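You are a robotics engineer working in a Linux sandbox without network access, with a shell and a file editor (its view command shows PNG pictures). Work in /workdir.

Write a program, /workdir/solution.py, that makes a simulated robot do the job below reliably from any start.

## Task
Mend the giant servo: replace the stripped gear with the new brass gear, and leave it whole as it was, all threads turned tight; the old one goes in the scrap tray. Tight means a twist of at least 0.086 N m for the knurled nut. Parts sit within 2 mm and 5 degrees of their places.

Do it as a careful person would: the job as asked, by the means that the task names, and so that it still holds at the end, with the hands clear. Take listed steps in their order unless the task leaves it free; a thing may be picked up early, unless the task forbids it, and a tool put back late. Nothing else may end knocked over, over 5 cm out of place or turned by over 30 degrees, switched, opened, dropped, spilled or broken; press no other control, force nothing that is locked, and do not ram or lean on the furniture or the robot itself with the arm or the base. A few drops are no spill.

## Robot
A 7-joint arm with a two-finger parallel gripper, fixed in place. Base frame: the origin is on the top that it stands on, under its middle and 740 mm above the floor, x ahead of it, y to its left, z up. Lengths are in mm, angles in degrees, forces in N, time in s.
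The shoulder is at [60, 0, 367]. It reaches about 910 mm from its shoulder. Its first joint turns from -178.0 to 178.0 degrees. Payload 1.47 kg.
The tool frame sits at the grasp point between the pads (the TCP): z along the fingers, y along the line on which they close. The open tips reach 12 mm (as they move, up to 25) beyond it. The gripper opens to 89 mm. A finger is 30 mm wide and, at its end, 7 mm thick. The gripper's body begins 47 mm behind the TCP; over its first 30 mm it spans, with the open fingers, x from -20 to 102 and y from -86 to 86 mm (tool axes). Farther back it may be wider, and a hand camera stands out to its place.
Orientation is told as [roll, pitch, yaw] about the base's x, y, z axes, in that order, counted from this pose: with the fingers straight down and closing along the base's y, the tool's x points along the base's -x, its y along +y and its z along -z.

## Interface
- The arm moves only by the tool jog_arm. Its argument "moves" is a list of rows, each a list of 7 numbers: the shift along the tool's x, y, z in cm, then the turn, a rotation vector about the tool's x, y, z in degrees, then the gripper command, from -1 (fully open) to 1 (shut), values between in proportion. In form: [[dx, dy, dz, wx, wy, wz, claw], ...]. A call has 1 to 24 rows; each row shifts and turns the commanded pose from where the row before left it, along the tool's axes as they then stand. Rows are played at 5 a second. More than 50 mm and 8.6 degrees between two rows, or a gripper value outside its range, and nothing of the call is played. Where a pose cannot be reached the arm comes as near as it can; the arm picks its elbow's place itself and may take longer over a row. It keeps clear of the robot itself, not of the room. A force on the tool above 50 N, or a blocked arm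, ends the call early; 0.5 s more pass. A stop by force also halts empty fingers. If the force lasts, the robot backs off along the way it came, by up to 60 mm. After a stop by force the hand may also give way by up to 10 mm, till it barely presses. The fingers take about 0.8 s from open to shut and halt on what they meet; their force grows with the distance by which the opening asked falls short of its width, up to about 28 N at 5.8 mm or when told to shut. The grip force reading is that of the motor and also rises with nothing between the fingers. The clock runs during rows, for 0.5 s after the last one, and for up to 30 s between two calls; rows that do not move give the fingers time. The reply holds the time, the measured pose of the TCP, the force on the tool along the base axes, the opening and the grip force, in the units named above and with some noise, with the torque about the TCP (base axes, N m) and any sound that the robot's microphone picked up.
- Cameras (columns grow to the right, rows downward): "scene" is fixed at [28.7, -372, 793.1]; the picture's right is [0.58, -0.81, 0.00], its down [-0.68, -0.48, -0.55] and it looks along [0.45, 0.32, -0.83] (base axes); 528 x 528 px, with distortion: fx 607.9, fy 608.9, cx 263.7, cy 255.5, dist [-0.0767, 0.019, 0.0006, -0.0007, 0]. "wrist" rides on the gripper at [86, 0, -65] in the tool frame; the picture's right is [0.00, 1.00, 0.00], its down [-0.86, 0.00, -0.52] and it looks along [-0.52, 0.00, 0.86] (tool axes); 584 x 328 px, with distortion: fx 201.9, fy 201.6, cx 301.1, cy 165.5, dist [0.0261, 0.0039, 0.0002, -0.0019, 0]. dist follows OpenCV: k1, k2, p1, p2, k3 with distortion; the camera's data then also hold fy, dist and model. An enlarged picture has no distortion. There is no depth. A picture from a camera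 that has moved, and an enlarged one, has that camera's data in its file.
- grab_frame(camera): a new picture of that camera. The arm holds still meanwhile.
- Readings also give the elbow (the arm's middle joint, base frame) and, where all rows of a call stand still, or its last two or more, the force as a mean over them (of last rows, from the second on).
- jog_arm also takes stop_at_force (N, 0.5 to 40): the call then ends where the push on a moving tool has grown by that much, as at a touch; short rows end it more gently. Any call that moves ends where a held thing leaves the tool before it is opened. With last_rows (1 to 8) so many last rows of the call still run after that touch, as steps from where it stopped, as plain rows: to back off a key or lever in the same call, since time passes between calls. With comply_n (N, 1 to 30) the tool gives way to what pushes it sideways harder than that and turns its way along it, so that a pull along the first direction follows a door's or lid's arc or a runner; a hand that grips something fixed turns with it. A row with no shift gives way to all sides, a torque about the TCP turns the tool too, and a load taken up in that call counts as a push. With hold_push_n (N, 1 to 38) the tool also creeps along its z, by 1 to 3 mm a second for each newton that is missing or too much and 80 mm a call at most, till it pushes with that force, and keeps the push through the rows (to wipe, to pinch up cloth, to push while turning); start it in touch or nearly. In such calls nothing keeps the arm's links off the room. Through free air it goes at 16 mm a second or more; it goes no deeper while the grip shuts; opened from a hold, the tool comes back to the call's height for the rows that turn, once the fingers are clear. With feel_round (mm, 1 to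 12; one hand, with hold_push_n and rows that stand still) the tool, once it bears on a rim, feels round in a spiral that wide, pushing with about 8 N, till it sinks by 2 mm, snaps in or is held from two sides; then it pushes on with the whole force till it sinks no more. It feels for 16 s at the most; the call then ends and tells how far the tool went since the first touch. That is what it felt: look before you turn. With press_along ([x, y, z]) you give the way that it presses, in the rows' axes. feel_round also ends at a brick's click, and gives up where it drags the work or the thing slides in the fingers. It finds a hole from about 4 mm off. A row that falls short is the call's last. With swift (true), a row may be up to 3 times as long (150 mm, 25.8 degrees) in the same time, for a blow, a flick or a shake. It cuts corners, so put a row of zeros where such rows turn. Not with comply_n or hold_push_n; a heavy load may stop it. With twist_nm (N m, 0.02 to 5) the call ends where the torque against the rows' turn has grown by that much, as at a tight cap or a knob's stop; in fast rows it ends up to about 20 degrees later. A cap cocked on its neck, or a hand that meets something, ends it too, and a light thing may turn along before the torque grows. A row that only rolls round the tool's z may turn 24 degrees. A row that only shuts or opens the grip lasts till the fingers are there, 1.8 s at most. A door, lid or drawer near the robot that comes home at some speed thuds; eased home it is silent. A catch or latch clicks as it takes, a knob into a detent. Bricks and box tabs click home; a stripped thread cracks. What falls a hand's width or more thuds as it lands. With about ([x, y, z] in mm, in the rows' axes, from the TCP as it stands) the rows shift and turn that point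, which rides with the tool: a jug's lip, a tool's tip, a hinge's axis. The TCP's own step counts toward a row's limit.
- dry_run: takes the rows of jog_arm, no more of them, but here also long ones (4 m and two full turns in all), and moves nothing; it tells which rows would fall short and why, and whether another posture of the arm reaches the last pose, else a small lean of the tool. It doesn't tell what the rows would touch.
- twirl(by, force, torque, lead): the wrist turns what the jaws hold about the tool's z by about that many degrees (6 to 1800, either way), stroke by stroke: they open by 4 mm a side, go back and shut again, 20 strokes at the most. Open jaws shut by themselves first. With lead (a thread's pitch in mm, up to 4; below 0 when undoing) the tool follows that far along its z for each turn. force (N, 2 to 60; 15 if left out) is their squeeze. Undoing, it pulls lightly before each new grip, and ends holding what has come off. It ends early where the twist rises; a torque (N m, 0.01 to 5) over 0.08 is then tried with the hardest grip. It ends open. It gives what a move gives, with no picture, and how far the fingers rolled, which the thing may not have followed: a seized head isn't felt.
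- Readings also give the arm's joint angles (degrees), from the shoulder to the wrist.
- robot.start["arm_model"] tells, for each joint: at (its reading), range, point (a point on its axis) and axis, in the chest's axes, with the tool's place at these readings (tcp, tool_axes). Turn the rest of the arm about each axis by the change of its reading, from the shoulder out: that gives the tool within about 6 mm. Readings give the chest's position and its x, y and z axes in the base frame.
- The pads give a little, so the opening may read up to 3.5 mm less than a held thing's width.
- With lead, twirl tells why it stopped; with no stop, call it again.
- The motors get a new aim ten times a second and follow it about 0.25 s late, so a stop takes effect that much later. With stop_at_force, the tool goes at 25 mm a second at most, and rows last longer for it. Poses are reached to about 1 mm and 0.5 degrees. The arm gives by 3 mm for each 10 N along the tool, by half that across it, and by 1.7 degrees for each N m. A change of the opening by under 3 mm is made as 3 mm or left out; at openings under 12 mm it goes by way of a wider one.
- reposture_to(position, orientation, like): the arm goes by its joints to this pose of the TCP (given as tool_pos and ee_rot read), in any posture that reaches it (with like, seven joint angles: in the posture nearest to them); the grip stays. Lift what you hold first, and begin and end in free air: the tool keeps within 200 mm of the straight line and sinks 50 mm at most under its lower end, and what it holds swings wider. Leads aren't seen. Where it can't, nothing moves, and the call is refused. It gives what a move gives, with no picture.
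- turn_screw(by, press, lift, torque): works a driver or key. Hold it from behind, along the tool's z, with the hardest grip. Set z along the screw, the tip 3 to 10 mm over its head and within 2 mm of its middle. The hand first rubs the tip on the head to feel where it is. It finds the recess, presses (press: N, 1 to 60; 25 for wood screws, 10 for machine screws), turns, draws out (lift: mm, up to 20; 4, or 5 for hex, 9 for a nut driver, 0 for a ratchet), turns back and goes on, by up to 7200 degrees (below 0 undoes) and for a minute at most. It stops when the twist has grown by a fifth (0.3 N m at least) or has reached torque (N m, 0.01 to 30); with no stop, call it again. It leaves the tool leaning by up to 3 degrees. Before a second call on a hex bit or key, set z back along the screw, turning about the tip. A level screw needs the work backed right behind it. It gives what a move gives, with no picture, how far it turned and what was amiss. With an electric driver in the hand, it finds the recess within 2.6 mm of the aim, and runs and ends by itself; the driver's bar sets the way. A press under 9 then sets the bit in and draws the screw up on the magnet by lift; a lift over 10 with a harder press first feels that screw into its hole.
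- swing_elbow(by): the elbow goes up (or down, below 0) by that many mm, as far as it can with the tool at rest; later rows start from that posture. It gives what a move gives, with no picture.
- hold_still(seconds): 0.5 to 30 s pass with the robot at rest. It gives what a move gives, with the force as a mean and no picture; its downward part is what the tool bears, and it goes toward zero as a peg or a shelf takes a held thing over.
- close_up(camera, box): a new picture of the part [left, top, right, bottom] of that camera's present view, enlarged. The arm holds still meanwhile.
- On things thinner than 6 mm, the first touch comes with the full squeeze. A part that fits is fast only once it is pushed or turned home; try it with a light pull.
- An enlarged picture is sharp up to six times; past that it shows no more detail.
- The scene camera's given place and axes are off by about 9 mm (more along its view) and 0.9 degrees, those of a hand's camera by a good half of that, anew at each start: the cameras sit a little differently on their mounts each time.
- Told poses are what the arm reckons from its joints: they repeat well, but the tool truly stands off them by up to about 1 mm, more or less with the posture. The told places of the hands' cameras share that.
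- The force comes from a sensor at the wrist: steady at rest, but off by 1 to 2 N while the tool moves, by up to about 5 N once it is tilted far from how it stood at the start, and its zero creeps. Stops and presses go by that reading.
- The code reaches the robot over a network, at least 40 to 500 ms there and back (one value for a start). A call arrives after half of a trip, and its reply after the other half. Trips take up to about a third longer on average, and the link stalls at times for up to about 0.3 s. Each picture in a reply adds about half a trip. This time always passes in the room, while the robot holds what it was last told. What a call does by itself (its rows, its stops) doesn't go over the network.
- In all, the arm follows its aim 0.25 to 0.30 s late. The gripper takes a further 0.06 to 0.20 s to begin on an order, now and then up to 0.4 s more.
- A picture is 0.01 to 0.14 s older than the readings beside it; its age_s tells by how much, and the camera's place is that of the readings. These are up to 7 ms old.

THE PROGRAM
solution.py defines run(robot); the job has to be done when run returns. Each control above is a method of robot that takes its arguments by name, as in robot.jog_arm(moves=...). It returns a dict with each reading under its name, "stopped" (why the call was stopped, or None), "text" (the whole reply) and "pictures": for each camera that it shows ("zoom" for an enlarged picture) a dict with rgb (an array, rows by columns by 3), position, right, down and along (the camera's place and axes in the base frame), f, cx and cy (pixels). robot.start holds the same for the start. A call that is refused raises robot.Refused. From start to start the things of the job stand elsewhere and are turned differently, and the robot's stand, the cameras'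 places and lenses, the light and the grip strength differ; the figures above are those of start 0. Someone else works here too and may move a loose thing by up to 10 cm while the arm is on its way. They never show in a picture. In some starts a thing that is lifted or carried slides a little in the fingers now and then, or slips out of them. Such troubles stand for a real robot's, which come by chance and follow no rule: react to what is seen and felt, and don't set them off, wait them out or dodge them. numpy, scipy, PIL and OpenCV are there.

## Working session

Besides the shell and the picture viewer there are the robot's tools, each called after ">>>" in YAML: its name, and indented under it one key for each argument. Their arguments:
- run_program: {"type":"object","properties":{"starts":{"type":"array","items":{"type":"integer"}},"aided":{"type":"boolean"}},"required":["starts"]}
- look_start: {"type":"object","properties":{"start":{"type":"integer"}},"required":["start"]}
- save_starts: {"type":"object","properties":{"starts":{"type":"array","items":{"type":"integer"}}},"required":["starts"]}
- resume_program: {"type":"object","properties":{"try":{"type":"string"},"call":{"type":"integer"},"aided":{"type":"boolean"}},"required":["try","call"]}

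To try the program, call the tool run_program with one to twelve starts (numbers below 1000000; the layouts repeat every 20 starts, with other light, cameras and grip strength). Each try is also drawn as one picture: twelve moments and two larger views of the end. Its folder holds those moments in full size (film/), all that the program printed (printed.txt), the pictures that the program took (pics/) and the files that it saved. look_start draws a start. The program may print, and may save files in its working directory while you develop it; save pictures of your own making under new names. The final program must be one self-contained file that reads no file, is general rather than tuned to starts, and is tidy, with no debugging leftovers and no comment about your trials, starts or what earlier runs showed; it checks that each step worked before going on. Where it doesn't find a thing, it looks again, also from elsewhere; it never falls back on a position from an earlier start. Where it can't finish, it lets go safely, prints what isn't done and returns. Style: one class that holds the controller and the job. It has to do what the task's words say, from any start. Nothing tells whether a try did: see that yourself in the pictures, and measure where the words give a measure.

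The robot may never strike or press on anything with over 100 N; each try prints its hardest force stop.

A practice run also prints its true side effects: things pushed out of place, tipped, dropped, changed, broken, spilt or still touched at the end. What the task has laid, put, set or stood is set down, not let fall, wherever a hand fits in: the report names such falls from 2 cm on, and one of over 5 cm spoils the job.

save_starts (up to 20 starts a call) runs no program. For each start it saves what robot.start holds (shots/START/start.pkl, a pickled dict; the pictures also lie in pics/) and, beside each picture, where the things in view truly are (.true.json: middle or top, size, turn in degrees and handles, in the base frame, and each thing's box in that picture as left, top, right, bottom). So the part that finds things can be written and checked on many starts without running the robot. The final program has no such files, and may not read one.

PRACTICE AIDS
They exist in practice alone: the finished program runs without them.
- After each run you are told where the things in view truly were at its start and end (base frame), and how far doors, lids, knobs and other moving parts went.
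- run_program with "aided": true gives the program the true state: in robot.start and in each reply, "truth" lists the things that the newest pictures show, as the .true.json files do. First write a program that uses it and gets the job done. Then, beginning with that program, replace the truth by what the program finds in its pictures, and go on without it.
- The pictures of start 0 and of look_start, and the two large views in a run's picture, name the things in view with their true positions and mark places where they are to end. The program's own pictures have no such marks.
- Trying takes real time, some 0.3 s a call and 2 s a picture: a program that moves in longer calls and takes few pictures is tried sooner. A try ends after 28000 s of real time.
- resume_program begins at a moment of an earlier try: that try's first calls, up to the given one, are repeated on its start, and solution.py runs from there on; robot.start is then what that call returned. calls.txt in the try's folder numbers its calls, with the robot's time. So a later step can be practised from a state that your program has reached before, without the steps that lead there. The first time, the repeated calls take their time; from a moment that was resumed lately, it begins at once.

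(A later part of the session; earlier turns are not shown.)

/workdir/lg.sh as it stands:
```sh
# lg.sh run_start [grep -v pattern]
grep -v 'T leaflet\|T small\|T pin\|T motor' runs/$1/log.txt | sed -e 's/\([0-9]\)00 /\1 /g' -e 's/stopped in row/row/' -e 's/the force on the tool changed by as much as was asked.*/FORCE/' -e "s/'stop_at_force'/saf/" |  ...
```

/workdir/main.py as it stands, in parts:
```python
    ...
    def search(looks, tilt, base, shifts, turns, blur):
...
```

```bash
cd /workdir; for s in 91 92; do bash lg.sh 033_start$s 200 > /tmp/l; n=$(grep -n 'SETBACK' /tmp/l | head -1 | cut -d: -f1); sed -n "$((n-56)),$((n+8))p" /tmp/l | grep -v 'close_up\|grab_fr' | sed -e 's/Tz.*gap/gap/' -e 's/J7.*E [0-9.]*//' | cut -c1-170 | head -50; echo; done
```

```text
on servo gear cover [414.26 -52.35 47.80 | -0.0 t0.0] 0.533 rel [1.17 -0.48 1.80 | 0.1 t0.0]
    #268 441.5 jog 1  [428.7, -51.6, 125.6] [0.0, 0.2, 179.8] F [-0.2, -0.4, 0.1] gap 17.2 0.0    
    #269 443.2 jog 5 {saf: 4} [428.9, -51.7, 102.9] [0.0, 0.2, 179.8] F [-0.1, -0.7, -0.1] gap 17.2 0.0    
    #270 444.7 jog 8 {saf: 3} [428.9, -51.6, 98.7] [0.0, 0.1, 179.8] F [-0.3, -0.8, 0.4] gap 17.2 0.1   row 5: FORCE
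    #271 447.0 jog 8 {'hold_push_n': 14, 'comply_n': 2} [429.6, -51.7, 96.9] [-0.2, -1.1, 180.0] F [-2.12, 0.09, 12.83] gap 17.2 0.2    
        T output gear [414.0, -52.0, 64.0] -23.0 1
        T gear cover [430.0, -52.0, 62.0] 0.0 2
    #272 449.3 jog 8 {'hold_push_n': 22, 'comply_n': 2} [430.1, -51.8, 96.7] [-0.7, -2.6, -180.0] F [-1.29, -0.3, 20.96] gap 17.7 0.7    
        T gear cover [430.0, -52.0, 62.0] 0.0 3
    #273 451.5 jog 8 {'hold_push_n': 30, 'comply_n': 2} [430.7, -51.8, 97.2] [-0.4, -4.1, -179.8] F [-0.66, -0.47, 29.83] gap 15.1 3.0    
    #274 453.8 jog 8 {'hold_push_n': 37, 'comply_n': 2} [431.5, -51.9, 96.7] [-0.7, -6.0, -179.7] F [1.75, -0.15, 35.67] gap 15.1 3.3    
        T gear cover [430.0, -52.0, 61.0] 0.0 3
    #275 456.1 jog 5  [427.3, -51.7, 97.9] [-0.7, -6.0, 179.9] F [-0.5, -0.4, 1.4] gap 17.2 0.0   row 5: the held thing left the tool; the commanded pose is now the measu
        T output gear [414.0, -52.0, 65.0] -22.0 0
        T gear cover [430.0, -52.0, 62.0] 1.0 3
    #276 457.6 jog 4  [431.5, -51.3, 108.8] [-0.7, -6.0, -179.6] F [-0.3, -0.5, 0.0] gap 17.2 0.3    
        T gear cover [430.0, -52.0, 62.0] 0.0 3
    #277 458.5 jog 1  [431.5, -51.8, 123.0] [-0.7, -6.0, -179.6] F [-0.3, -0.6, -0.2] gap 17.2 0.0    
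    #278 459.3 jog 1  [432.3, -50.7, 125.0] [-0.2, -0.1, 179.8] F [-0.3, -0.8, -0.4] gap 17.2 0.1    
    #279 461.0 jog 5 {saf: 4} [433.8, -51.5, 102.4] [0.2, 0.1, 179.9] F [-0.4, -0.7, 0.1] gap 17.2 0.2    
    #280 462.8 jog 8 {saf: 3} [433.1, -51.1, 97.6] [0.1, 0.2, 179.9] F [-0.2, -0.9, 0.2] gap 17.2 0.4   row 6: FORCE
        T output gear [414.0, -52.0, 65.0] -22.0 1
        T gear cover [430.0, -52.0, 62.0] 0.0 2
    #281 465.1 jog 8 {'hold_push_n': 14, 'comply_n': 2} [433.7, -51.4, 96.6] [0.0, -1.4, 179.9] F [-2.46, -0.02, 13.27] gap 17.7 0.3    
        T output gear [414.0, -52.0, 64.0] -22.0 1
        T gear cover [431.0, -52.0, 62.0] 0.0 2
    #282 467.3 jog 8 {'hold_push_n': 22, 'comply_n': 2} [434.5, -51.7, 96.0] [-0.3, -2.9, 179.7] F [-1.49, -0.06, 20.57] gap 17.7 1.6    
        T gear cover [430.0, -52.0, 61.0] 0.0 3
    #283 470.5 jog 8 {'hold_push_n': 30, 'comply_n': 2} [434.9, -51.9, 95.8] [-0.1, -3.4, 179.9] F [-0.77, -0.96, 29.77] gap 14.8 2.3    
    #284 472.8 jog 8 {'hold_push_n': 37, 'comply_n': 2} [434.9, -52.1, 95.9] [-0.4, -3.4, 179.9] F [0.13, -0.5, 36.17] gap 14.8 2.7    
    #285 474.5 jog 5  [433.2, -51.6, 96.9] [-0.1, -3.3, 179.8] F [9.0, -1.5, 12.2] gap 13.6 0.6    
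        T output gear [414.0, -52.0, 65.0] -22.0 1
        T gear cover [430.0, -52.0, 62.0] 0.0 2
    #286 475.4 jog 1  [424.6, -50.4, 115.1] [-0.8, -5.0, 179.9] F [0.1, -0.6, -0.1] gap 17.2 0.0   row 1: the held thing left the tool; the commanded pose is now the meas
        T output gear [414.0, -52.0, 65.0] -23.0 0
        T gear cover [430.0, -52.0, 62.0] 0.0 3
    #287 476.3 jog 1  [433.0, -51.8, 123.6] [-0.1, -3.4, 179.9] F [-0.1, -0.4, 0.1] gap 17.2 0.0    
    #288 477.1 jog 1  [425.2, -51.1, 124.6] [0.1, -0.2, 179.9] F [-0.3, -0.5, 0.0] gap 17.2 0.1    
    #289 478.8 jog 5 {saf: 4} [424.6, -51.5, 102.8] [-0.3, 0.1, 179.9] F [-0.2, -0.7, 0.3] gap 17.2 0.0    
    #290 480.4 jog 8 {saf: 3} [424.5, -51.7, 98.9] [-0.3, 0.1, 179.8] F [-0.2, -0.7, 0.6] gap 17.2 0.0   row 5: FORCE
    #291 482.7 jog 8 {'hold_push_n': 14, 'comply_n': 2} [425.6, -51.5, 98.9] [0.1, -0.7, 179.8] F [-2.2, -0.17, 13.69] gap 13.3 0.8    
        T output gear [414.0, -52.0, 64.0] -22.0 1
        T gear cover [430.0, -52.0, 62.0] 0.0 2
    #292 484.9 jog 8 {'hold_push_n': 22, 'comply_n': 2} [426.1, -51.6, 98.5] [-0.3, -1.9, 179.6] F [-1.41, 0.11, 21.21] gap 13.6 1.6    
        T output gear [414.0, -52.0, 64.0] -23.0 1
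    #293 487.2 jog 8 {'hold_push_n': 30, 'comply_n': 2} [426.8, -51.8, 97.9] [-0.6, -4.1, 179.8] F [-0.38, -0.51, 28.5] gap 13.9 2.9    
        T output gear [414.0, -52.0, 64.0] -22.0 1
    #294 489.4 jog 8 {'hold_push_n': 37, 'comply_n': 2} [427.7, -51.9, 97.4] [-0.9, -6.4, 179.7] F [1.78, -0.82, 35.92] gap 13.9 3.2    
        T output gear [414.0, -52.0, 64.0] -23.0 1
        T gear cover [430.0, -52.0, 61.0] 0.0 3

        T gear cover [480.0, -202.0, 62.0] 0.0 3
    #258 488.9 jog 2  [480.1, -201.3, 123.6] [-0.4, 0.4, -180.0] F [-0.7, 0.0, -0.1] gap 45.2 0.0    
on servo gear cover [464.76 -201.27 47.80 | -0.3 t0.0] 0.558 rel [0.90 0.84 1.80 | -0.4 t0.0]
    #260 491.1 jog 1  [480.9, -202.0, 123.9] [0.0, 0.0, -179.5] F [-0.5, -0.2, 0.2] gap 17.2 0.1    
    #261 493.0 jog 5 {saf: 4} [480.8, -201.5, 104.0] [0.0, -0.1, -180.0] F [0.1, 0.3, 0.2] gap 17.2 0.0    
    #262 494.7 jog 9 {saf: 3} [481.0, -201.1, 100.1] [0.0, -0.1, -180.0] F [-0.3, 0.3, 0.6] gap 17.2 0.1   row 5: FORCE
        T output gear [464.0, -202.0, 65.0] -63.0 0
    #263 497.8 jog 8 {'hold_push_n': 14, 'comply_n': 2} [482.2, -202.3, 99.7] [0.4, -1.0, 179.7] F [-1.42, 0.35, 13.34] gap 15.6 0.0    
        T output gear [464.0, -202.0, 64.0] -63.0 1
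    #264 500.8 jog 8 {'hold_push_n': 22, 'comply_n': 2} [482.9, -202.7, 99.5] [0.2, -2.7, 179.6] F [-1.2, 0.57, 20.7] gap 14.0 1.4    
    #265 503.2 jog 8 {'hold_push_n': 30, 'comply_n': 2} [483.7, -202.6, 98.7] [0.3, -4.6, 179.4] F [-0.55, 0.69, 28.51] gap 14.8 2.8    
    #266 505.7 jog 8 {'hold_push_n': 37, 'comply_n': 2} [484.8, -202.9, 98.3] [0.1, -6.6, 179.5] F [1.51, 0.62, 35.58] gap 15.2 4.5    
        T gear cover [480.0, -202.0, 61.0] 0.0 3
    #267 507.4 jog 4  [483.0, -201.3, 99.2] [0.2, -6.1, 179.8] F [10.2, -2.0, 14.4] gap 13.6 0.6    
        T output gear [464.0, -202.0, 64.0] -64.0 1
        T gear cover [480.0, -202.0, 62.0] 0.0 3
    #268 508.5 jog 1  [471.7, -198.3, 111.1] [-0.7, -7.9, 179.5] F [-0.5, 0.2, 0.1] gap 16.4 0.1   row 1: the held thing left the tool; the commanded pose is now the meas
        T output gear [464.0, -202.0, 65.0] -65.0 0
    #269 509.6 jog 1  [483.2, -201.0, 123.2] [0.3, -6.0, 179.8] F [-0.1, 0.1, -0.2] gap 16.4 0.0    
    #270 510.6 jog 1  [484.5, -201.6, 125.1] [0.1, -0.2, 179.9] F [0.1, 0.3, 0.2] gap 16.4 0.1    
    #271 512.5 jog 5 {saf: 4} [484.5, -201.6, 102.6] [-0.3, 0.1, -179.6] F [-0.4, 0.1, 0.2] gap 16.4 0.0    
    #272 514.4 jog 8 {saf: 3} [485.3, -202.3, 99.3] [-0.3, 0.1, -179.6] F [-0.5, 0.1, 0.7] gap 16.4 0.0   row 5: FORCE
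        T output gear [464.0, -202.0, 65.0] -65.0 1
        T gear cover [480.0, -202.0, 62.0] 0.0 2
    #273 516.9 jog 8 {'hold_push_n': 14, 'comply_n': 2} [485.6, -202.4, 98.5] [-0.2, -0.4, -179.7] F [-2.41, 0.97, 12.84] gap 16.8 0.3    
        T output gear [464.0, -202.0, 64.0] -65.0 1
    #274 519.5 jog 8 {'hold_push_n': 22, 'comply_n': 2} [486.6, -202.9, 97.8] [-0.2, -2.2, -179.8] F [-2.33, 1.22, 20.43] gap 17.2 2.6    
        T gear cover [480.0, -202.0, 61.0] 0.0 3
    #275 522.5 jog 8 {'hold_push_n': 30, 'comply_n': 2} [486.9, -202.3, 97.7] [0.0, -2.7, -179.9] F [-1.36, 1.5, 29.83] gap 15.2 4.6    
        T output gear [464.0, -202.0, 64.0] -65.0 0
    #276 525.0 jog 8 {'hold_push_n': 37, 'comply_n': 2} [487.0, -202.2, 97.6] [0.1, -2.9, -180.0] F [0.12, 1.52, 35.98] gap 15.2 5.1    
        T output gear [464.0, -202.0, 64.0] -66.0 0
    #277 526.6 jog 4  [486.6, -201.3, 98.2] [0.4, -3.0, -179.9] F [10.5, -3.5, 12.6] gap 14.8 3.8    
        T output gear [464.0, -202.0, 64.0] -66.0 1
    #278 527.8 jog 1  [475.9, -197.9, 111.9] [-0.3, -4.7, -179.8] F [-0.4, 0.1, 0.0] gap 16.8 0.0   row 1: the held thing left the tool; the commanded pose is now the mea
        T output gear [464.0, -202.0, 65.0] -72.0 0
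        T gear cover [480.0, -202.0, 62.0] 0.0 3
    #279 529.0 jog 1  [486.4, -201.3, 123.1] [0.4, -3.3, -179.9] F [-0.8, 0.1, 0.1] gap 16.8 0.1    
    #280 530.0 jog 1  [476.9, -201.5, 124.7] [0.0, 0.4, -179.9] F [-0.5, 0.4, -0.1] gap 16.8 0.0    
    #281 532.0 jog 5 {saf: 4} [476.8, -201.7, 103.3] [-0.2, -0.1, -180.0] F [-0.5, 0.3, 0.1] gap 16.8 0.1    
    #282 533.6 jog 9 {saf: 3} [476.7, -201.5, 100.7] [-0.2, -0.1, -180.0] F [-0.7, 0.3, 0.7] gap 16.8 0.1   row 4: FORCE
    #283 536.1 jog 8 {'hold_push_n': 14, 'comply_n': 2} [476.9, -201.7, 99.8] [-0.7, -0.4, -179.9] F [-2.72, 1.7, 12.63] gap 17.2 1.4    
        T output gear [464.0, -202.0, 64.0] -72.0 0
    #284 538.7 jog 8 {'hold_push_n': 22, 'comply_n': 2} [477.4, -201.6, 99.3] [-1.1, -1.8, -179.9] F [-2.31, 1.6, 21.16] gap 18.0 2.5    
        T output gear [464.0, -202.0, 64.0] -72.0 1
    #285 541.1 jog 8 {'hold_push_n': 30, 'comply_n': 2} [478.0, -202.9, 99.7] [-1.0, -3.3, 179.9] F [-1.23, -0.43, 28.93] gap 15.2 4.1    
    #286 543.6 jog 8 {'hold_push_n': 37, 'comply_n': 2} [478.8, -203.1, 99.1] [-0.8, -5.7, 180.0] F [0.65, -0.61, 36.42] gap 15.2 4.9    
        T gear cover [480.0, -202.0, 61.0] 0.0 3
    #287 546.0 jog 4  [477.0, -200.8, 100.5] [-0.5, -5.4, -179.5] F [-0.4, 0.0, 1.8] gap 16.8 0.1   row 4: the held thing left the tool; the commanded pose is now the mea
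        T output gear [464.0, -202.0, 65.0] -72.0 1
```

```bash
cd /workdir; for s in 91 92; do bash lg.sh 033_start$s 200 > /tmp/l; n=$(grep -n '^on servo gear' /tmp/l | sed -n 2p | cut -d: -f1); sed -n "$((n-22)),$((n))p" /tmp/l | grep -v 'close_up\|grab_fr' | sed -e 's/gap.*E [0-9.]*//' | cut -c1-170 | tail -14;  n=$(grep -n 'SETBACK' /tmp/l | head -1 | cut -d: -f1); sed -n "$n,\$p" /tmp/l | grep '^on servo\|^down\|^aim\|^in hand\|===\|snap\|T output\|T brass' | cut -c1-150 | head -16; echo; done; grep -h '^aim\|^down\|^=== pick\|^on servo gear' runs/03[23]*/log.txt | awk '/=== pick/{p=$3} p=="gear"&&/^(down|on servo)/{printf "%s | ", $0} /^on servo gear/{print ""}' | grep down | sed -e 's/on servo gear cover.*rel//' | cut -c1-150
```

```text
        T gear cover [431.0, -52.0, 84.0] 0.0 0
    #258 420.6 hol 0 {'seconds': 0.5} [431.1, -51.7, 100.7] [-0.1, -0.2, 180.0] F [-0.21, -0.52, 0.13] Tz 0.010    
aim [0.12, -0.14, 23.67] yaw 0.148
    #259 422.5 jog 15 {saf: 3} [431.6, -51.7, 94.3] [-0.1, -0.2, 180.0] F [0.0, -0.2, 0.3] Tz 0.010   row 6: FORCE
        T output gear [414.0, -52.0, 65.0] -27.0 1
        T gear cover [431.0, -53.0, 78.0] 0.0 0
down [0.62, -0.14, 17.27]
    #260 427.3 jog 8 {'hold_push_n': 5, 'feel_round': 2} [429.1, -53.1, 84.5] [-0.4, -0.9, 179.4] F [-0.56, 0.08, 3.91] Tz 0.010  {'the tool went since the first touch': 
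        T output gear [414.0, -52.0, 65.0] -26.0 0
        T gear cover [429.0, -54.0, 68.0] -1.0 1
    #261 428.5 jog 6 {saf: 5} [429.4, -53.0, 84.5] [-0.4, -0.9, 179.4] F [-0.4, -0.2, 1.0] Tz 0.0   row 3: FORCE
        T output gear [414.0, -52.0, 65.0] -26.0 1
down [-1.58, -1.44, 7.47]
on servo gear cover [411.64 -53.31 53.80 | -0.6 t0.0] 0.598 rel [-1.44 -1.45 7.80 | -0.5 t0.0]
SETBACK the gear cover did not snap home
on servo gear cover [414.24 -52.42 47.80 | 0.3 t0.0] 0.530 rel [1.20 -0.56 1.80 | 0.4 t0.0]
=== pick gear cover
        T output gear [414.0, -52.0, 65.0] -23.0 0
in hand gear cover was [-16.42, 0.2, 30.06] now [-18.35, -0.06, 30.07] yaw -0.214 0.549 full [-16.84, -0.45, 28.54] [0.67, -2.49, 0.21] 0.679
in hand gear cover was [-16.84, -0.45, 28.54] now [-16.81, -0.46, 28.54] yaw -0.136 0.694 full [-17.64, -0.47, 28.87] [0.0, -0.58, 0.41] 0.701
aim [0.13, 0.23, 23.9] yaw 0.155
down [0.13, -0.37, 4.5]
down [0.13, -0.27, 2.1]
on servo gear cover [412.93 -51.55 46.20 | -0.4 t0.0] 0.643 rel [-0.05 0.37 0.20 | -0.3 t0.0]
    #328 542.8 jog 8 {'hold_push_n': 22, 'comply_n': 2} [428.6, -51.4, 94.6] [-0.1, -0.4, -179.8] F [-2.66, -0.27, 20.92] Tz 0.0 gap 17.7 1.6 J7 -0.4 
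=== pick horn
in hand horn was [-0.53, 0.0, 25.9] now [-0.11, -0.22, 25.9] yaw -0.241 0.732 full [-0.92, -0.1, 26.67] [-0.61, -0.43, -0.28] 0.797
in hand horn was [-0.11, -0.22, 25.9] now [-0.12, -0.23, 25.9] yaw 0.031 0.704 full [-0.83, -0.11, 26.58] [-0.67, -0.23, -0.2] 0.774
aim [-0.01, -0.51, 17.1] yaw -0.041
down [0.59, -0.31, -0.1]

    #252 478.7 jog 1 {saf: 4} [479.8, -202.3, 98.7] [0.0, 0.1, -180.0] F [-0.3, -0.2, -0.3] Tz -0.020    
        T gear cover [479.0, -203.0, 83.0] 0.0 0
    #253 480.1 hol 0 {'seconds': 0.5} [479.8, -202.2, 98.7] [0.1, 0.1, -180.0] F [-0.28, -0.14, -0.35] Tz -0.020    
    #254 481.1 jog 1 {saf: 4} [480.4, -202.1, 97.0] [-0.4, 0.2, 180.0] F [-0.1, -0.1, -0.1] Tz -0.020    
        T gear cover [480.0, -202.0, 82.0] 0.0 1
    #255 482.5 hol 0 {'seconds': 0.5} [480.7, -201.8, 97.2] [-0.4, 0.3, -180.0] F [-0.05, 0.17, -0.04] Tz -0.020    
aim [0.65, -0.04, 22.4] yaw -0.165
    #256 486.0 jog 14 {saf: 3} [480.8, -201.5, 78.2] [-0.4, 0.3, -180.0] F [-0.4, 0.2, 0.0] Tz -0.020   row 13: FORCE
        T gear cover [480.0, -202.0, 63.0] 0.0 0
down [0.75, 0.26, 3.4]
    #257 487.7 jog 1  [480.8, -201.5, 78.2] [-0.4, 0.3, -180.0] F [-0.32, 0.19, 0.1] Tz -0.010    
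        T gear cover [480.0, -202.0, 62.0] 0.0 3
    #258 488.9 jog 2  [480.1, -201.3, 123.6] [-0.4, 0.4, -180.0] F [-0.7, 0.0, -0.1] Tz -0.010    
on servo gear cover [464.76 -201.27 47.80 | -0.3 t0.0] 0.558 rel [0.90 0.84 1.80 | -0.4 t0.0]
SETBACK the gear cover did not snap home
on servo gear cover [464.75 -201.47 48.20 | 0.4 t0.0] 0.593 rel [1.04 0.61 2.20 | 0.3 t0.0]
=== pick gear cover
        T output gear [464.0, -202.0, 65.0] -68.0 0
in hand gear cover was [-15.78, 0.09, 29.2] now [-16.74, -0.25, 29.2] yaw -0.565 0.550 full [-16.4, 0.3, 28.35] [-1.22, -2.82, 0.32] 0.744
in hand gear cover was [-16.4, 0.3, 28.35] now [-16.36, 0.24, 28.35] yaw -0.093 0.744 full [-16.3, 0.37, 28.32] [-0.27, 0.05, -0.07] 0.747
aim [-0.18, 0.14, 24.18] yaw -0.288
down [0.22, -0.06, 2.58]
        T output gear [464.0, -202.0, 65.0] -67.0 0
on servo gear cover [463.82 -202.05 47.00 | -0.1 t0.0] 0.684 rel [-0.30 0.05 1.00 | -0.2 t0.0]
    #318 592.0 jog 8 {'hold_push_n': 22, 'comply_n': 2} [481.4, -201.8, 96.5] [0.0, -0.3, 179.8] F [-3.0, 1.14, 20.64] Tz -0.010 gap 17.6 0.9 J7 -35.5
=== pick horn
in hand horn was [-0.54, 0.03, 27.2] now [-1.08, 0.08, 27.19] yaw 0.415 0.638 full [-0.4, -0.01, 26.54] [0.9, -0.19, 0.43] 0.757
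in hand horn was [-1.08, 0.08, 27.19] now [-1.09, 0.1, 27.19] yaw 0.039 0.668 full [-0.47, 0.02, 26.58] [0.83, -0.13, 0.35] 0.786
aim [0.14, 0.14, 17.51] yaw 0.203
down [0.44, 0.54, 5.41]

down [0.26, 0.5, 1.2] |  [-0.82 0.11 0.20 | 0.7 t0.0] | 
down [-0.05, -0.59, 5.3] | down [-0.25, -1.49, 1.5] |  [0.06 -0.06 1.00 | -0.5 t0.0] | 
down [0.91, -0.48, 1.2] |  [-0.18 -0.00 0.20 | -0.2 t0.0] | 
down [0.3, -0.08, 1.3] |  [-0.04 -0.28 1.00 | 0.2 t0.0] | 
down [-0.89, -0.42, 9.2] | down [1.41, 0.08, 1.5] |  [-0.33 0.06 0.60 | 0.2 t0.0] | 
down [0.0, -0.12, 11.36] | down [1.2, 0.18, 1.36] |  [-0.03 0.06 1.00 | 0.1 t0.0] | 
down [1.14, -0.16, 3.2] |  [-0.99 0.22 -0.60 | 0.5 t0.0] | 
down [1.02, -0.24, 1.1] |  [0.05 -0.34 -0.20 | 0.7 t0.0] | 
down [0.67, 0.28, 2.7] |  [-0.10 0.17 0.60 | 0.1 t0.0] | 
down [-0.05, 0.07, 5.2] | down [0.25, -0.33, 1.5] |  [-0.06 -0.13 1.40 | -0.2 t0.0] | 
down [0.37, 0.37, 5.3] | down [0.17, -0.03, 1.2] |  [-0.24 0.02 0.60 | 0.1 t0.0] | 
down [0.53, -0.05, 2.7] |  [-0.88 -0.02 0.20 | -0.6 t0.0] | 
down [0.41, -0.11, 2.7] |  [-0.89 -0.00 0.20 | 0.5 t0.0] | 
down [0.53, -0.37, 1.4] |  [-0.07 -0.17 0.60 | -0.1 t0.0] | 
down [0.04, 0.51, 11.5] | down [0.34, 0.01, 5.6] |  [-0.05 0.20 5.40 | 0.0 t0.0] | 
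down [1.04, 0.21, 1.4] |  [-0.08 0.37 -0.20 | 0.4 t0.0] | 
down [0.15, 0.17, 5.2] | down [0.05, -0.23, 1.0] |  [-0.13 -0.59 1.00 | -0.0 t0.0] | 
down [0.62, -0.14, 17.27] | down [-1.58, -1.44, 7.47] |  [-1.44 -1.45 7.80 | -0.5 t0.0] | 
down [-1.68, -0.64, 2.47] |  [1.17 -0.48 1.80 | 0.1 t0.0] | 
down [0.13, -0.37, 4.5] | down [0.13, -0.27, 2.1] |  [-0.05 0.37 0.20 | -0.3 t0.0] | 
down [0.75, 0.26, 3.4] |  [0.90 0.84 1.80 | -0.4 t0.0] | 
down [0.22, -0.06, 2.58] |  [-0.30 0.05 1.00 | -0.2 t0.0] | 
down [0.03, -0.05, 5.4] | down [0.43, -1.35, 1.5] |  [-0.06 0.40 0.60 | -0.4 t0.0] | 
down [-0.04, -0.3, 5.4] | down [0.46, -0.3, 1.3] |  [-1.02 -0.48 -0.20 | -0.2 t0.0] | 
down [0.09, -0.1, 1.3] |  [-0.16 -0.04 1.40 | -0.3 t0.0] | 
```

```bash
cd /workdir; python3 - <<'EOF'
import re,glob
for f in sorted(glob.glob('runs/0[23]*/log.txt')):
    out=[]
    for l in open(f):
        m=re.search(r"'hold_push_n': (\d+), 'comply_n'",l)
        if m: out.append(m[1]+('*' if 'snap' in l else ''))
    if out: print(f[5:-8],' '.join(out),end=' ;  ')
EOF
```

```text
024_start13 12 20 28* ;  025_start13 14 22* ;  025_start15 14 22* ;  025_start20 14 22* ;  025_start30 14 22* ;  025_start36 14 22* ;  025_start37 14 22* ;  025_start4 14 22* ;  029_start60 14 22* ;  029_start61 14 22* ;  029_start62 14 22* ;  029_start63 14 22* ;  029_start64 14 22* ;  029_start66 14 22* ;  029_start67 14 22* ;  029_start68 14 22* ;  029_start70 14 22* ;  029_start71 14* ;  032_start72 14 22* ;  032_start73 14 22* ;  032_start74 14 22* ;  032_start75 14 22* ;  032_start76 14 22* ;  032_start78 14 22* ;  032_start79 14* ;  032_start80 14 22* ;  032_start81 14 22* ;  032_start82 14 22 30* ;  032_start83 14 22* ;  033_start84 14 22* ;  033_start87 14 22* ;  033_start88 14 22* ;  033_start89 14 22* ;  033_start90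 14 22* ;  033_start91 14 22 30 37 14 22 30 37 14 22 30 37 14 22* ;  033_start92 14 22 30 37 14 22 30 37 14 22 30 37 14 22* ;  033_start93 14 22* ;  033_start97 14* ;  033_start98 14 22* ;  
```

```bash
cd /workdir && wc -l main.py && sed -n 1,420p main.py
```

```text
1329 main.py
"""Mend the giant servo: open it, swap the stripped gear for the brass one, and close it again.

Lengths are in mm and angles in degrees. A pose is a 4 x 4 matrix in the base frame. A part's
own frame lies in its underside, on its bore. The servo's frame lies on the table under the
threaded post, with x toward the motor gear.
"""
from contextlib import suppress
from types import SimpleNamespace as Record

import cv2
import numpy as np
from numpy.linalg import inv, norm
from scipy.optimize import least_squares, minimize
from scipy.spatial.transform import Rotation

CRUISE = 135.0      # tool height at which a held part clears the servo
HIGH = 300.0        # tool height at which the fingers clear all that stands on the table
REACH = 765.0       # how far out the straight hand gets to the table
JAW_TRAVEL = 89.0
FINGER_REACH = 25.0
STROKE = 150.0      # the wrist turns the nut between plus and minus this angle
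PITCH = 0.7
TIGHT = 0.086       # N m
TRIES = 10
LEANS = (-28, 68)   # how far the hand can lean, camera down or up, with its fingers at the table
SURE = 0.4          # share of a part's edges that must be seen in a wide search
LIKELY = 0.3        # where the part is expected, or is seen from several sides
FAINT = 0.18        # and where nothing better turns up


# ---------------------------------------------------------------------------------- geometry

def frame(place=(0, 0, 0), turn=(0, 0, 0)):
    pose = np.eye(4)
    pose[:3, :3] = Rotation.from_rotvec(np.array(turn, float), degrees=True).as_matrix()
    pose[:3, 3] = place
    return pose


def upright(x, y, z, yaw=0.0):
    return frame((x, y, z), (0, 0, yaw))


def hand_at(x, y, z, yaw, lean=0.0):
    """The tool with its fingers straight down, or leaning about the line on which they close."""
    return upright(x, y, z, yaw) @ frame(turn=(0, 180 + lean, 0))


def raised(pose, by):
    return frame((0, 0, by)) @ pose


def apply(pose, points):
    return np.asarray(points) @ pose[:3, :3].T + pose[:3, 3]


def turn_of(pose):
    return Rotation.from_matrix(pose[:3, :3]).as_rotvec(degrees=True)


def yaw_of(pose):
    return np.degrees(np.arctan2(-pose[0, 1], pose[1, 1]))


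def bearing_of(pose):
    return np.degrees(np.arctan2(pose[1, 3], pose[0, 3]))


def tilt_of(pose):
    return np.degrees(np.arccos(np.clip(pose[2, 2], -1, 1)))


def wrap(angle, period=360.0):
    return (angle + period / 2) % period - period / 2


def polar(radius, angle):
    return np.stack([radius * np.cos(np.radians(angle)), radius * np.sin(np.radians(angle))], -1)


def circle(radii, count):
    """Points on level circles round the origin, so many on each."""
    flat = polar(np.reshape(radii, (-1, 1)), np.arange(count) * 360 / count).reshape(-1, 2)
    return np.c_[flat, np.zeros(len(flat))]


def grid(xs, ys, zs):
    return np.stack(np.meshgrid(xs, ys, zs), -1).reshape(-1, 3).astype(float)


def spread(reach, step):
    return np.arange(-np.ceil(reach / step), np.ceil(reach / step) + 1) * step


# ------------------------------------------------------------------------------------ shapes
# A shape is a set of edge elements, each a pair of points close together on an edge.

def outline(corners, z, step):
    corners = np.vstack([corners, corners[:1]])
    run = np.concatenate([[0], np.cumsum(norm(np.diff(corners, axis=0), axis=1))])
    count = max(4, round(run[-1] / step))
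    at = (np.arange(count)[:, None] + [0.45, 0.55]) * run[-1] / count
    return np.dstack([np.interp(at, run, corners[:, 0]), np.interp(at, run, corners[:, 1]), np.full_like(at, z)])


def ring(radius, z, step, centre=(0, 0)):
    return outline(polar(radius, np.arange(0, 360, 2)) + centre, z, step)


def oblong(back, front, side, z, step):
    return outline(np.array([[back, -side], [front, -side], [front, side], [back, side]]), z, step)


def teeth(count, radius, z, slope):
    """The flanks of a gear's teeth, one tooth on the x axis."""
    angles = (np.arange(count)[:, None, None] + np.outer([-1, 1], [0.26 + slope / 10, 0.26 - slope / 10]))
    flanks = polar(np.array([radius - 0.07, radius + 0.07]), angles * 360 / count).reshape(-1, 2, 2)
    return np.dstack([flanks, np.full(flanks.shape[:2], z)])


def layer(low, high, size, toothed=False):
    """A slice of a part between two heights: round with this radius, or with these corners."""
    corners = polar(size, np.arange(0, 360, 15)) if np.isscalar(size) else np.array(size, float)
    sides = np.roll(corners, -1, 0) - corners
    normals = sides[:, ::-1] * [1, -1] / norm(sides, axis=1)[:, None]
    return Record(low=low, high=high, corners=corners, toothed=toothed, normals=normals, bounds=(corners * normals).sum(1))


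def bore(radius, height):
    return np.vstack([ring(radius, 0, 0.5), ring(radius, height, 0.5)])


def hull(part):
    return np.array([(*corner, z) for one in part.layers for corner in one.corners for z in (one.low, one.high)])


def waist(part):
    """The middle of a part's widest layer."""
    widest = max(part.layers, key=lambda one: one.corners.max())
    return np.array([part.grip[0], 0, (widest.low + widest.high) / 2])


def resting(part, tilt):
    """The pose of a part that lies tilted on the table, with its middle over the origin."""
    pose = frame(turn=(tilt, 0, 0)) @ frame((-part.grip[0], 0, -part.height / 2))
    return raised(pose, -apply(pose, hull(part))[:, 2].min())


def uprights(places, low, high, step):
    """Edges along a part's axis at these places."""
    count = max(1, round((high - low) / step))
    heights = low + (np.arange(count)[:, None] + [0.45, 0.55]) * (high - low) / count
    return np.array([[(*place, z) for z in pair] for place in places for pair in heights])


def visible_edges(part, eye, sharp):
    """The edges of a part as seen from a point in its frame; teeth are grooves when sharp, else a plain rim."""
    step = max(1.0, part.radius / 14)
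    edges = [part.holes]
    for one in part.layers:
        if sharp and one.toothed:
            edges.append(uprights(1.04 * outline(one.corners, 0, step)[:, 0, :2], one.low, one.high, np.inf))
        else:
            across = one.corners @ [-eye[1], eye[0]]
            edges += [outline(one.corners, one.low, step), outline(one.corners, one.high, step),
                      uprights(one.corners[[across.argmin(), across.argmax()]], one.low, one.high, step)]
    edges = np.vstack(edges)
    rays = (eye - edges[:, :1]) / norm(eye)
    probes = edges[:, :1] + rays * np.geomspace(0.7, 2 * part.radius + 8, 16)[:, None]
    hidden = [((probes[..., :2] @ one.normals.T < one.bounds - 0.2).all(-1)
               & (probes[..., 2] > one.low) & (probes[..., 2] < one.high)).any(1) for one in part.layers]
    return edges[~np.any(hidden, 0)]


HORN_HOLES = polar(12.42, np.arange(0, 360, 30))

# edges: what shows from above. layers, holes: its solid form. tilts: the ways that it can lie.
# period: the turn after which it looks the same. width: its size between the jaws. grip: the tool's place in
# its frame. seat: its place in the servo's frame. entry: the height over the seat at which its bore begins to
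# guide it. colour: its red and blue tint and its brightness against the table. grain: the search's coarseness.
NUT = Record(name='knurled nut', edges=np.vstack([ring(7.6, 11, 0.8), ring(2.32, 11, 0.3)]),
             layers=[layer(0, 3, 5.3), layer(3, 11, 7.6)], holes=bore(2.32, 11), tilts=(0, 90, 180),
             period=0, radius=8, height=11, width=15.3, grip=(0, 0, 27), seat=(0, 0, 82), entry=8,
             colour=(-0.1, 0.25, 0), grain=0.3)
HORN = Record(name='horn', edges=np.vstack([ring(15.87, 8, 1.5)] + [ring(0.77, 8, 0.8, at) for at in HORN_HOLES]),
              layers=[layer(0, 3, 6.6), layer(3, 8, 15.9)], holes=bore(3.4, 8), tilts=(0, 90, 180),
              period=30, radius=16, height=8, width=31.9, grip=(0, 0, 26.5), seat=(0, 0, 74), entry=16,
              colour=(0.8, 0.2, 0), grain=0.3)
COVER = Record(name='gear cover',
               edges=np.vstack([oblong(-14.8, 47, 16, 25, 2.5), ring(8.85, 27, 3), ring(4.55, 27, 1)]),
               layers=[layer(0, 25, [(-14.8, -16), (47, -16), (47, 16), (-14.8, 16)]), layer(25, 27, 8.85)],
               holes=np.vstack([oblong(-12.8, 45, 14, 0, 2.5), ring(4.55, 27, 1)]), tilts=(0, 90, -90, 180),
               period=360, radius=36, height=27, width=33.0, grip=(16, 0, 29), seat=(0, 0, 46), entry=22,
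               colour=(-0.1, 0.25, -1.0), grain=0.7)
OUTPUT = Record(name='output gear',
                edges=np.vstack([ring(2.2, 31, 0.5), ring(2.97, 31, 0.7), teeth(34, 12.13, 15.8, 0.1)]),
                layers=[layer(0, 11, 5.7), layer(11, 15.8, 12.2, True), layer(15.8, 25, 4), layer(25, 31, 3.35)],
                holes=bore(2.2, 31), tilts=(0, 58, 90, 119, 180),
                period=360 / 34, radius=13, height=31, width=24.1, grip=(0, 0, 27.5), seat=(0, 0, 49), entry=41,
                colour=(-0.1, 0.25, 0), grain=0.3)
STRIPPED = Record(name='stripped gear',
                  edges=np.vstack([ring(1.62, 16, 0.6), teeth(11, 3.5, 16, 0.1), teeth(11, 3.9, 16, 0.1)]),
                  layers=[layer(0, 4.5, 3.4), layer(4.5, 9.25, 10.1, True), layer(9.25, 16, 3.7, True)],
                  holes=bore(1.62, 16), tilts=(0, 32, 90, 133, 180),
                  period=360 / 11, radius=11, height=16, width=20.3, grip=(0, 0, 30), seat=(17.1, 0, 49), entry=19,
                  colour=(-0.07, 0.17, 0), grain=0.3)
BRASS = Record(**{**vars(STRIPPED), 'name': 'brass gear', 'colour': (0.05, -0.45, 0)})
PARTS = (NUT, HORN, COVER, OUTPUT, STRIPPED, BRASS)
HOUSING = Record(edges=np.vstack([oblong(-14.8, 47, 16, 71, 2), oblong(-48, 80, 37.5, 5.7, 4)]),
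                 period=360, radius=50, height=72, grain=1.0)
TAB = Record(edges=np.vstack([oblong(-5.9, 4, 13, 0, 1), ring(2.5, 0.8, 0.8, (0, 7.1)), ring(2.5, 0.8, 0.8, (0, -7.1))]),
             period=0, radius=14, height=0, grain=0.3)
PLATE_BOX = ((-48, -37.5, -9), (80, 37.5, 6))
SERVO_BOXES = (PLATE_BOX, ((-36, -17, -9), (68, 17, 73)), ((-11, -11, -9), (11, 11, 94)))
# What parts may lie on. level: the height of its outline. low, high: the bounds of its tint.
TRAY = Record(name='scrap tray', size=(110, 85), level=14, floor=4, low=(-1.2, -0.4), high=(-0.25, 0.3),
              boxes=[((x, -42, 0), (x + 6, 42, 25)) for x in (-55, 49)]
              + [((-55, y, 0), (55, y + 6, 25)) for y in (-42, 36)])
BOARD = Record(name='pin board', size=(170, 50), level=7, floor=8, low=(0.085, -0.2), high=(0.35, 0.1),
               boxes=[((-85, -25, 0), (85, 25, 8))] + [((x - 4, -4, 0), (x + 4, 4, 17)) for x in (-60, -20, 20, 60)])
THREAD_START = 4.2  # the loose nut rests this far over its seat


# ------------------------------------------------------------------------------------ vision

def new_view(picture, correction):
    axes = Rotation.from_matrix(np.stack([picture['right'], picture['down'], picture['along']], 1))
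    told = frame(picture['position'], axes.as_rotvec(degrees=True))
    return Record(light=np.log(picture['rgb'].astype(np.float32) + 12), told=told, pose=told @ correction,
                  focal=np.array([picture['f'], picture.get('fy', picture['f'])]),
                  centre=np.array([picture['cx'], picture['cy']]), lens=picture.get('dist'), fields={})


def project(view, points):
    local = (np.asarray(points) - view.pose[:3, 3]) @ view.pose[:3, :3]
    flat = local[..., :2] / np.maximum(local[..., 2:], 1e-3)
    if view.lens is not None:
        k1, k2, p1, p2 = view.lens[:4]
        square = np.minimum((flat ** 2).sum(-1, keepdims=True), 4.0)
        flat = flat * (1 + k1 * square + k2 * square ** 2 + 2 * (flat @ [p2, p1])[..., None]) + square * [p2, p1]
    return flat * view.focal + view.centre


def on_level(view, pixels, z):
    """Where the rays through these pixels meet the height z."""
    flat = (np.asarray(pixels, float) - view.centre) / view.focal
    if view.lens is not None:
        flat = cv2.undistortPoints(flat.reshape(-1, 1, 2), np.eye(3), np.array(view.lens, float)).reshape(flat.shape)
    rays = np.concatenate([flat, np.ones_like(flat[..., :1])], -1) @ view.pose[:3, :3].T
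    return view.pose[:3, 3] + rays * (z - view.pose[2, 3]) / rays[..., 2:]


def footprints(view):
    """Where each pixel's ray meets the table."""
    return on_level(view, np.dstack(np.indices(view.light.shape[:2])[::-1]), 0)


def finger_zone(view):
    """The rows of a wide wrist view that the fingers reach into."""
    return np.arange(len(view.light))[:, None] > 0.58 * len(view.light)


def scale_at(view, point):
    """Pixels to the mm."""
    return view.focal[0] / max(1.0, (point - view.pose[:3, 3]) @ view.pose[:3, 2])


def sample(image, pixels):
    rows = np.clip(pixels, -9, 9999).astype(np.float32).reshape(-1, pixels.shape[-2], 2)
    values = [cv2.remap(image, rows[k:k + 30000], None, cv2.INTER_LINEAR) for k in range(0, len(rows), 30000)]
    return np.concatenate(values).reshape(pixels.shape[:-1] + image.shape[2:])


def tint(light):
    """Red and blue against green, which shade leaves nearly alone."""
    return light[..., ::2] - light[..., 1:2]


def edge_field(view, blur):
    """Thin edges as vectors at twice their direction, so that dark on light counts like light on dark."""
    if 0 not in view.fields:
        smooth = cv2.GaussianBlur(view.light, (0, 0), 1.0)
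        slope = cv2.Sobel(smooth, -1, 1, 0) + 1j * cv2.Sobel(smooth, -1, 0, 1)
        slope = np.take_along_axis(slope, abs(slope).argmax(2)[..., None], 2)[..., 0]
        noise = max(2.5 * np.median(abs(slope)), 0.05)
        thin = cv2.Canny((1000 * slope.real).astype(np.int16), (1000 * slope.imag).astype(np.int16),
                         1000 * noise, 1500 * noise, L2gradient=True) > 0
        field = thin * np.minimum(1, abs(slope) / (3 * noise)) * np.exp(2j * np.angle(slope))
        view.fields[0] = np.dstack([field.real, field.imag]).astype(np.float32)
    if blur not in view.fields:
        view.fields[blur] = cv2.GaussianBlur(view.fields[0], (0, 0), blur) * np.float32(blur * np.sqrt(2 * np.pi))
    return view.fields[blur]


def match(view, edges, pose, blur, shifts=((0.0, 0.0, 0.0),)):
    """The share of the edges that a view shows, for each shift of the pose."""
    ends = apply(pose, edges)
    along = np.diff(project(view, ends), axis=1)[:, 0]
    twice = 2 * np.arctan2(along[:, 0], -along[:, 1])
    scores = []
    for batch in np.array_split(np.asarray(shifts), len(shifts) // 500 + 1):
        seen = sample(edge_field(view, blur), project(view, ends.mean(1) + batch[:, None]))
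        scores.append(seen[..., 0] @ np.cos(twice) + seen[..., 1] @ np.sin(twice))
    return np.concatenate(scores) / len(edges)


def refine(view, shape, pose, free):
    """The best pose near this one, and its match.

    free: what may change; 0 and 1 shift it level, 2 along the line of sight, 3 to 5 turn it about its own axes.
    """
    top = frame((0, 0, shape.height))
    sight = (pose @ top - view.pose)[:3, 3]
    steps = np.diag(np.repeat([0.25, 15 / shape.radius], 3))
    steps[2, :3] = sight / 100

    def moved(amounts):
        change = amounts @ steps[list(free)]
        return frame(change[:3]) @ pose @ top @ frame(turn=change[3:]) @ inv(top)

    amounts = np.zeros(len(free))
    for blur in (2.5, 1.3):
        simplex = amounts + np.eye(len(free) + 1, len(free), -1)
        best = minimize(lambda trial: trial @ trial / 2000 - match(view, shape.edges, moved(trial), blur)[0], amounts,
                        method='Nelder-Mead', options={'initial_simplex': simplex, 'xatol': 0.03, 'fatol': 0.001})
        amounts = best.x
    return moved(amounts), -best.fun


def locate(view, shape, guess, reach, lifts=(0.0,), swing=180.0):
    """Search a view for a shape: within reach of a guess, at these lifts and turned by up to swing."""
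    scale = scale_at(view, apply(guess, (0, 0, shape.height)))
    blur = max(1.3, round(shape.grain * scale, 1))
    step = 1.4 * blur / scale
    shifts = grid(spread(reach, step), spread(reach, step), lifts)
    found = []
    for turn in spread(min(swing, shape.period / 2), np.degrees(1.3 * step / shape.radius)):
        turned = guess @ upright(0, 0, 0, turn)
        scores = match(view, shape.edges, turned, blur, shifts)
        found.append((scores.max(), frame(shifts[scores.argmax()]) @ turned))
    found.sort(key=lambda entry: -entry[0])
    free = (0, 1, 5) if shape.period else (0, 1)
    return max((refine(view, shape, pose, free) for _, pose in found[:3]), key=lambda entry: entry[1])


def crossing(sightings, point):
    """Where the lines of sight to a point of a part meet, given (view, the part's pose as seen) for each line."""
    rows, values = [[0, 0, 0.03]], [0.03 * apply(sightings[0][1], point)[2]]
    for view, pose in sightings:
        ray = apply(pose, point) - view.pose[:3, 3]
        across = np.eye(3) - np.outer(ray, ray) / (ray @ ray)
        rows.extend(across)
        values.extend(across @ view.pose[:3, 3])
    return np.linalg.lstsq(rows, values, rcond=None)[0]


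def softened(view, point):
    """A view made so coarse that a gear's teeth at this point blend into a rim."""
    by = min(1.0, 1.6 / scale_at(view, point))
    return Record(**{**vars(view), 'light': cv2.resize(view.light, None, fx=by, fy=by, interpolation=cv2.INTER_AREA),
                     'focal': view.focal * by, 'centre': (view.centre + 0.5) * by - 0.5, 'fields': {}})


def lie_of(views, part, place, levels):
    """The likeliest of the ways that a part can lie near a place on one of these levels, and its match."""
    unit = max(1.0, part.radius / 18)
    soft = [(softened(view, np.array([*place, levels[0]])), False) for view in views]

    def search(looks, tilt, base, shifts, turns, blur):
        found, rest = [], resting(part, tilt)
        for turn in turns / unit if tilt % 180 or part is COVER else [0]:
            pose, scores = base @ upright(0, 0, 0, turn) @ rest, []
            for view, sharp in looks:
                edges = visible_edges(part, apply(inv(pose), view.pose[:3, 3]), sharp)
                pixels = max(1, round(blur * unit * scale_at(view, base[:3, 3])))
                scores.append((match(view, edges, pose, pixels, shifts) - 0.15) * np.sqrt(len(edges)) / 10)
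            scores = np.mean(scores, 0)
            found.append((frame(shifts[scores.argmax()]) @ pose @ inv(rest), scores.max()))
        return max(found, key=lambda entry: entry[1])

    wide, fine, found = spread(14, 1) * unit, spread(1.6, 0.4) * unit, []
    for tilt in part.tilts:
        base, _ = search(soft, tilt, upright(*place, 0), grid(wide, wide, levels), np.arange(0, 360 * unit, 15), 0.6)
        base, score = search(soft + [(view, True) for view in views], tilt, base,
                             grid(fine, fine, spread(2, 1)), spread(12, 4), 0.4)
        found.append((base @ resting(part, tilt), score))
    return max(found, key=lambda entry: entry[1])


def red_spots(view):
    """Red things of the horn's size, each with how much its surroundings look like a wooden top."""
    red, blue = np.moveaxis(tint(view.light), 2, 0)
    mask = cv2.morphologyEx(((red > 0.55) & (blue > -0.35)).astype(np.uint8), cv2.MORPH_CLOSE, np.ones((3, 3)))
    _, _, boxes, centres = cv2.connectedComponentsWithStats(mask)
    around = circle([50, 70, 90], 36) - (0, 0, 40)
    spots = []
    for box, centre in zip(boxes[1:], centres[1:]):
        place = on_level(view, centre, 80)
        if 18 < max(box[2:4]) / scale_at(view, place) < 60 and 200 < norm(place[:2]) < 850:
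            spots.append((np.median(sample(red - blue, project(view, place + around))), place))
    return spots


def inside(pose, box, points, margin=0.0):
    local = apply(inv(pose), points)
    return ((local > np.subtract(box[0], margin)) & (local < np.add(box[1], margin))).all(-1)


def disc(radius):
    return cv2.getStructuringElement(cv2.MORPH_ELLIPSE, (2 * int(radius) + 1,) * 2)


def tinted(colour, thing):
    """Where a colour, taken against the table's, is that of the tray or the pin board."""
    return ((colour[..., :2] > thing.low) & (colour[..., :2] < thing.high)).all(-1) & (colour[..., 2] > -1.5)


def likeness(colour, part):
    """About 1 where a colour, taken against the table's, is that of a part."""
    like = np.minimum(colour @ part.colour / norm(part.colour) ** 2, 1.2) * ~tinted(colour, TRAY)
```

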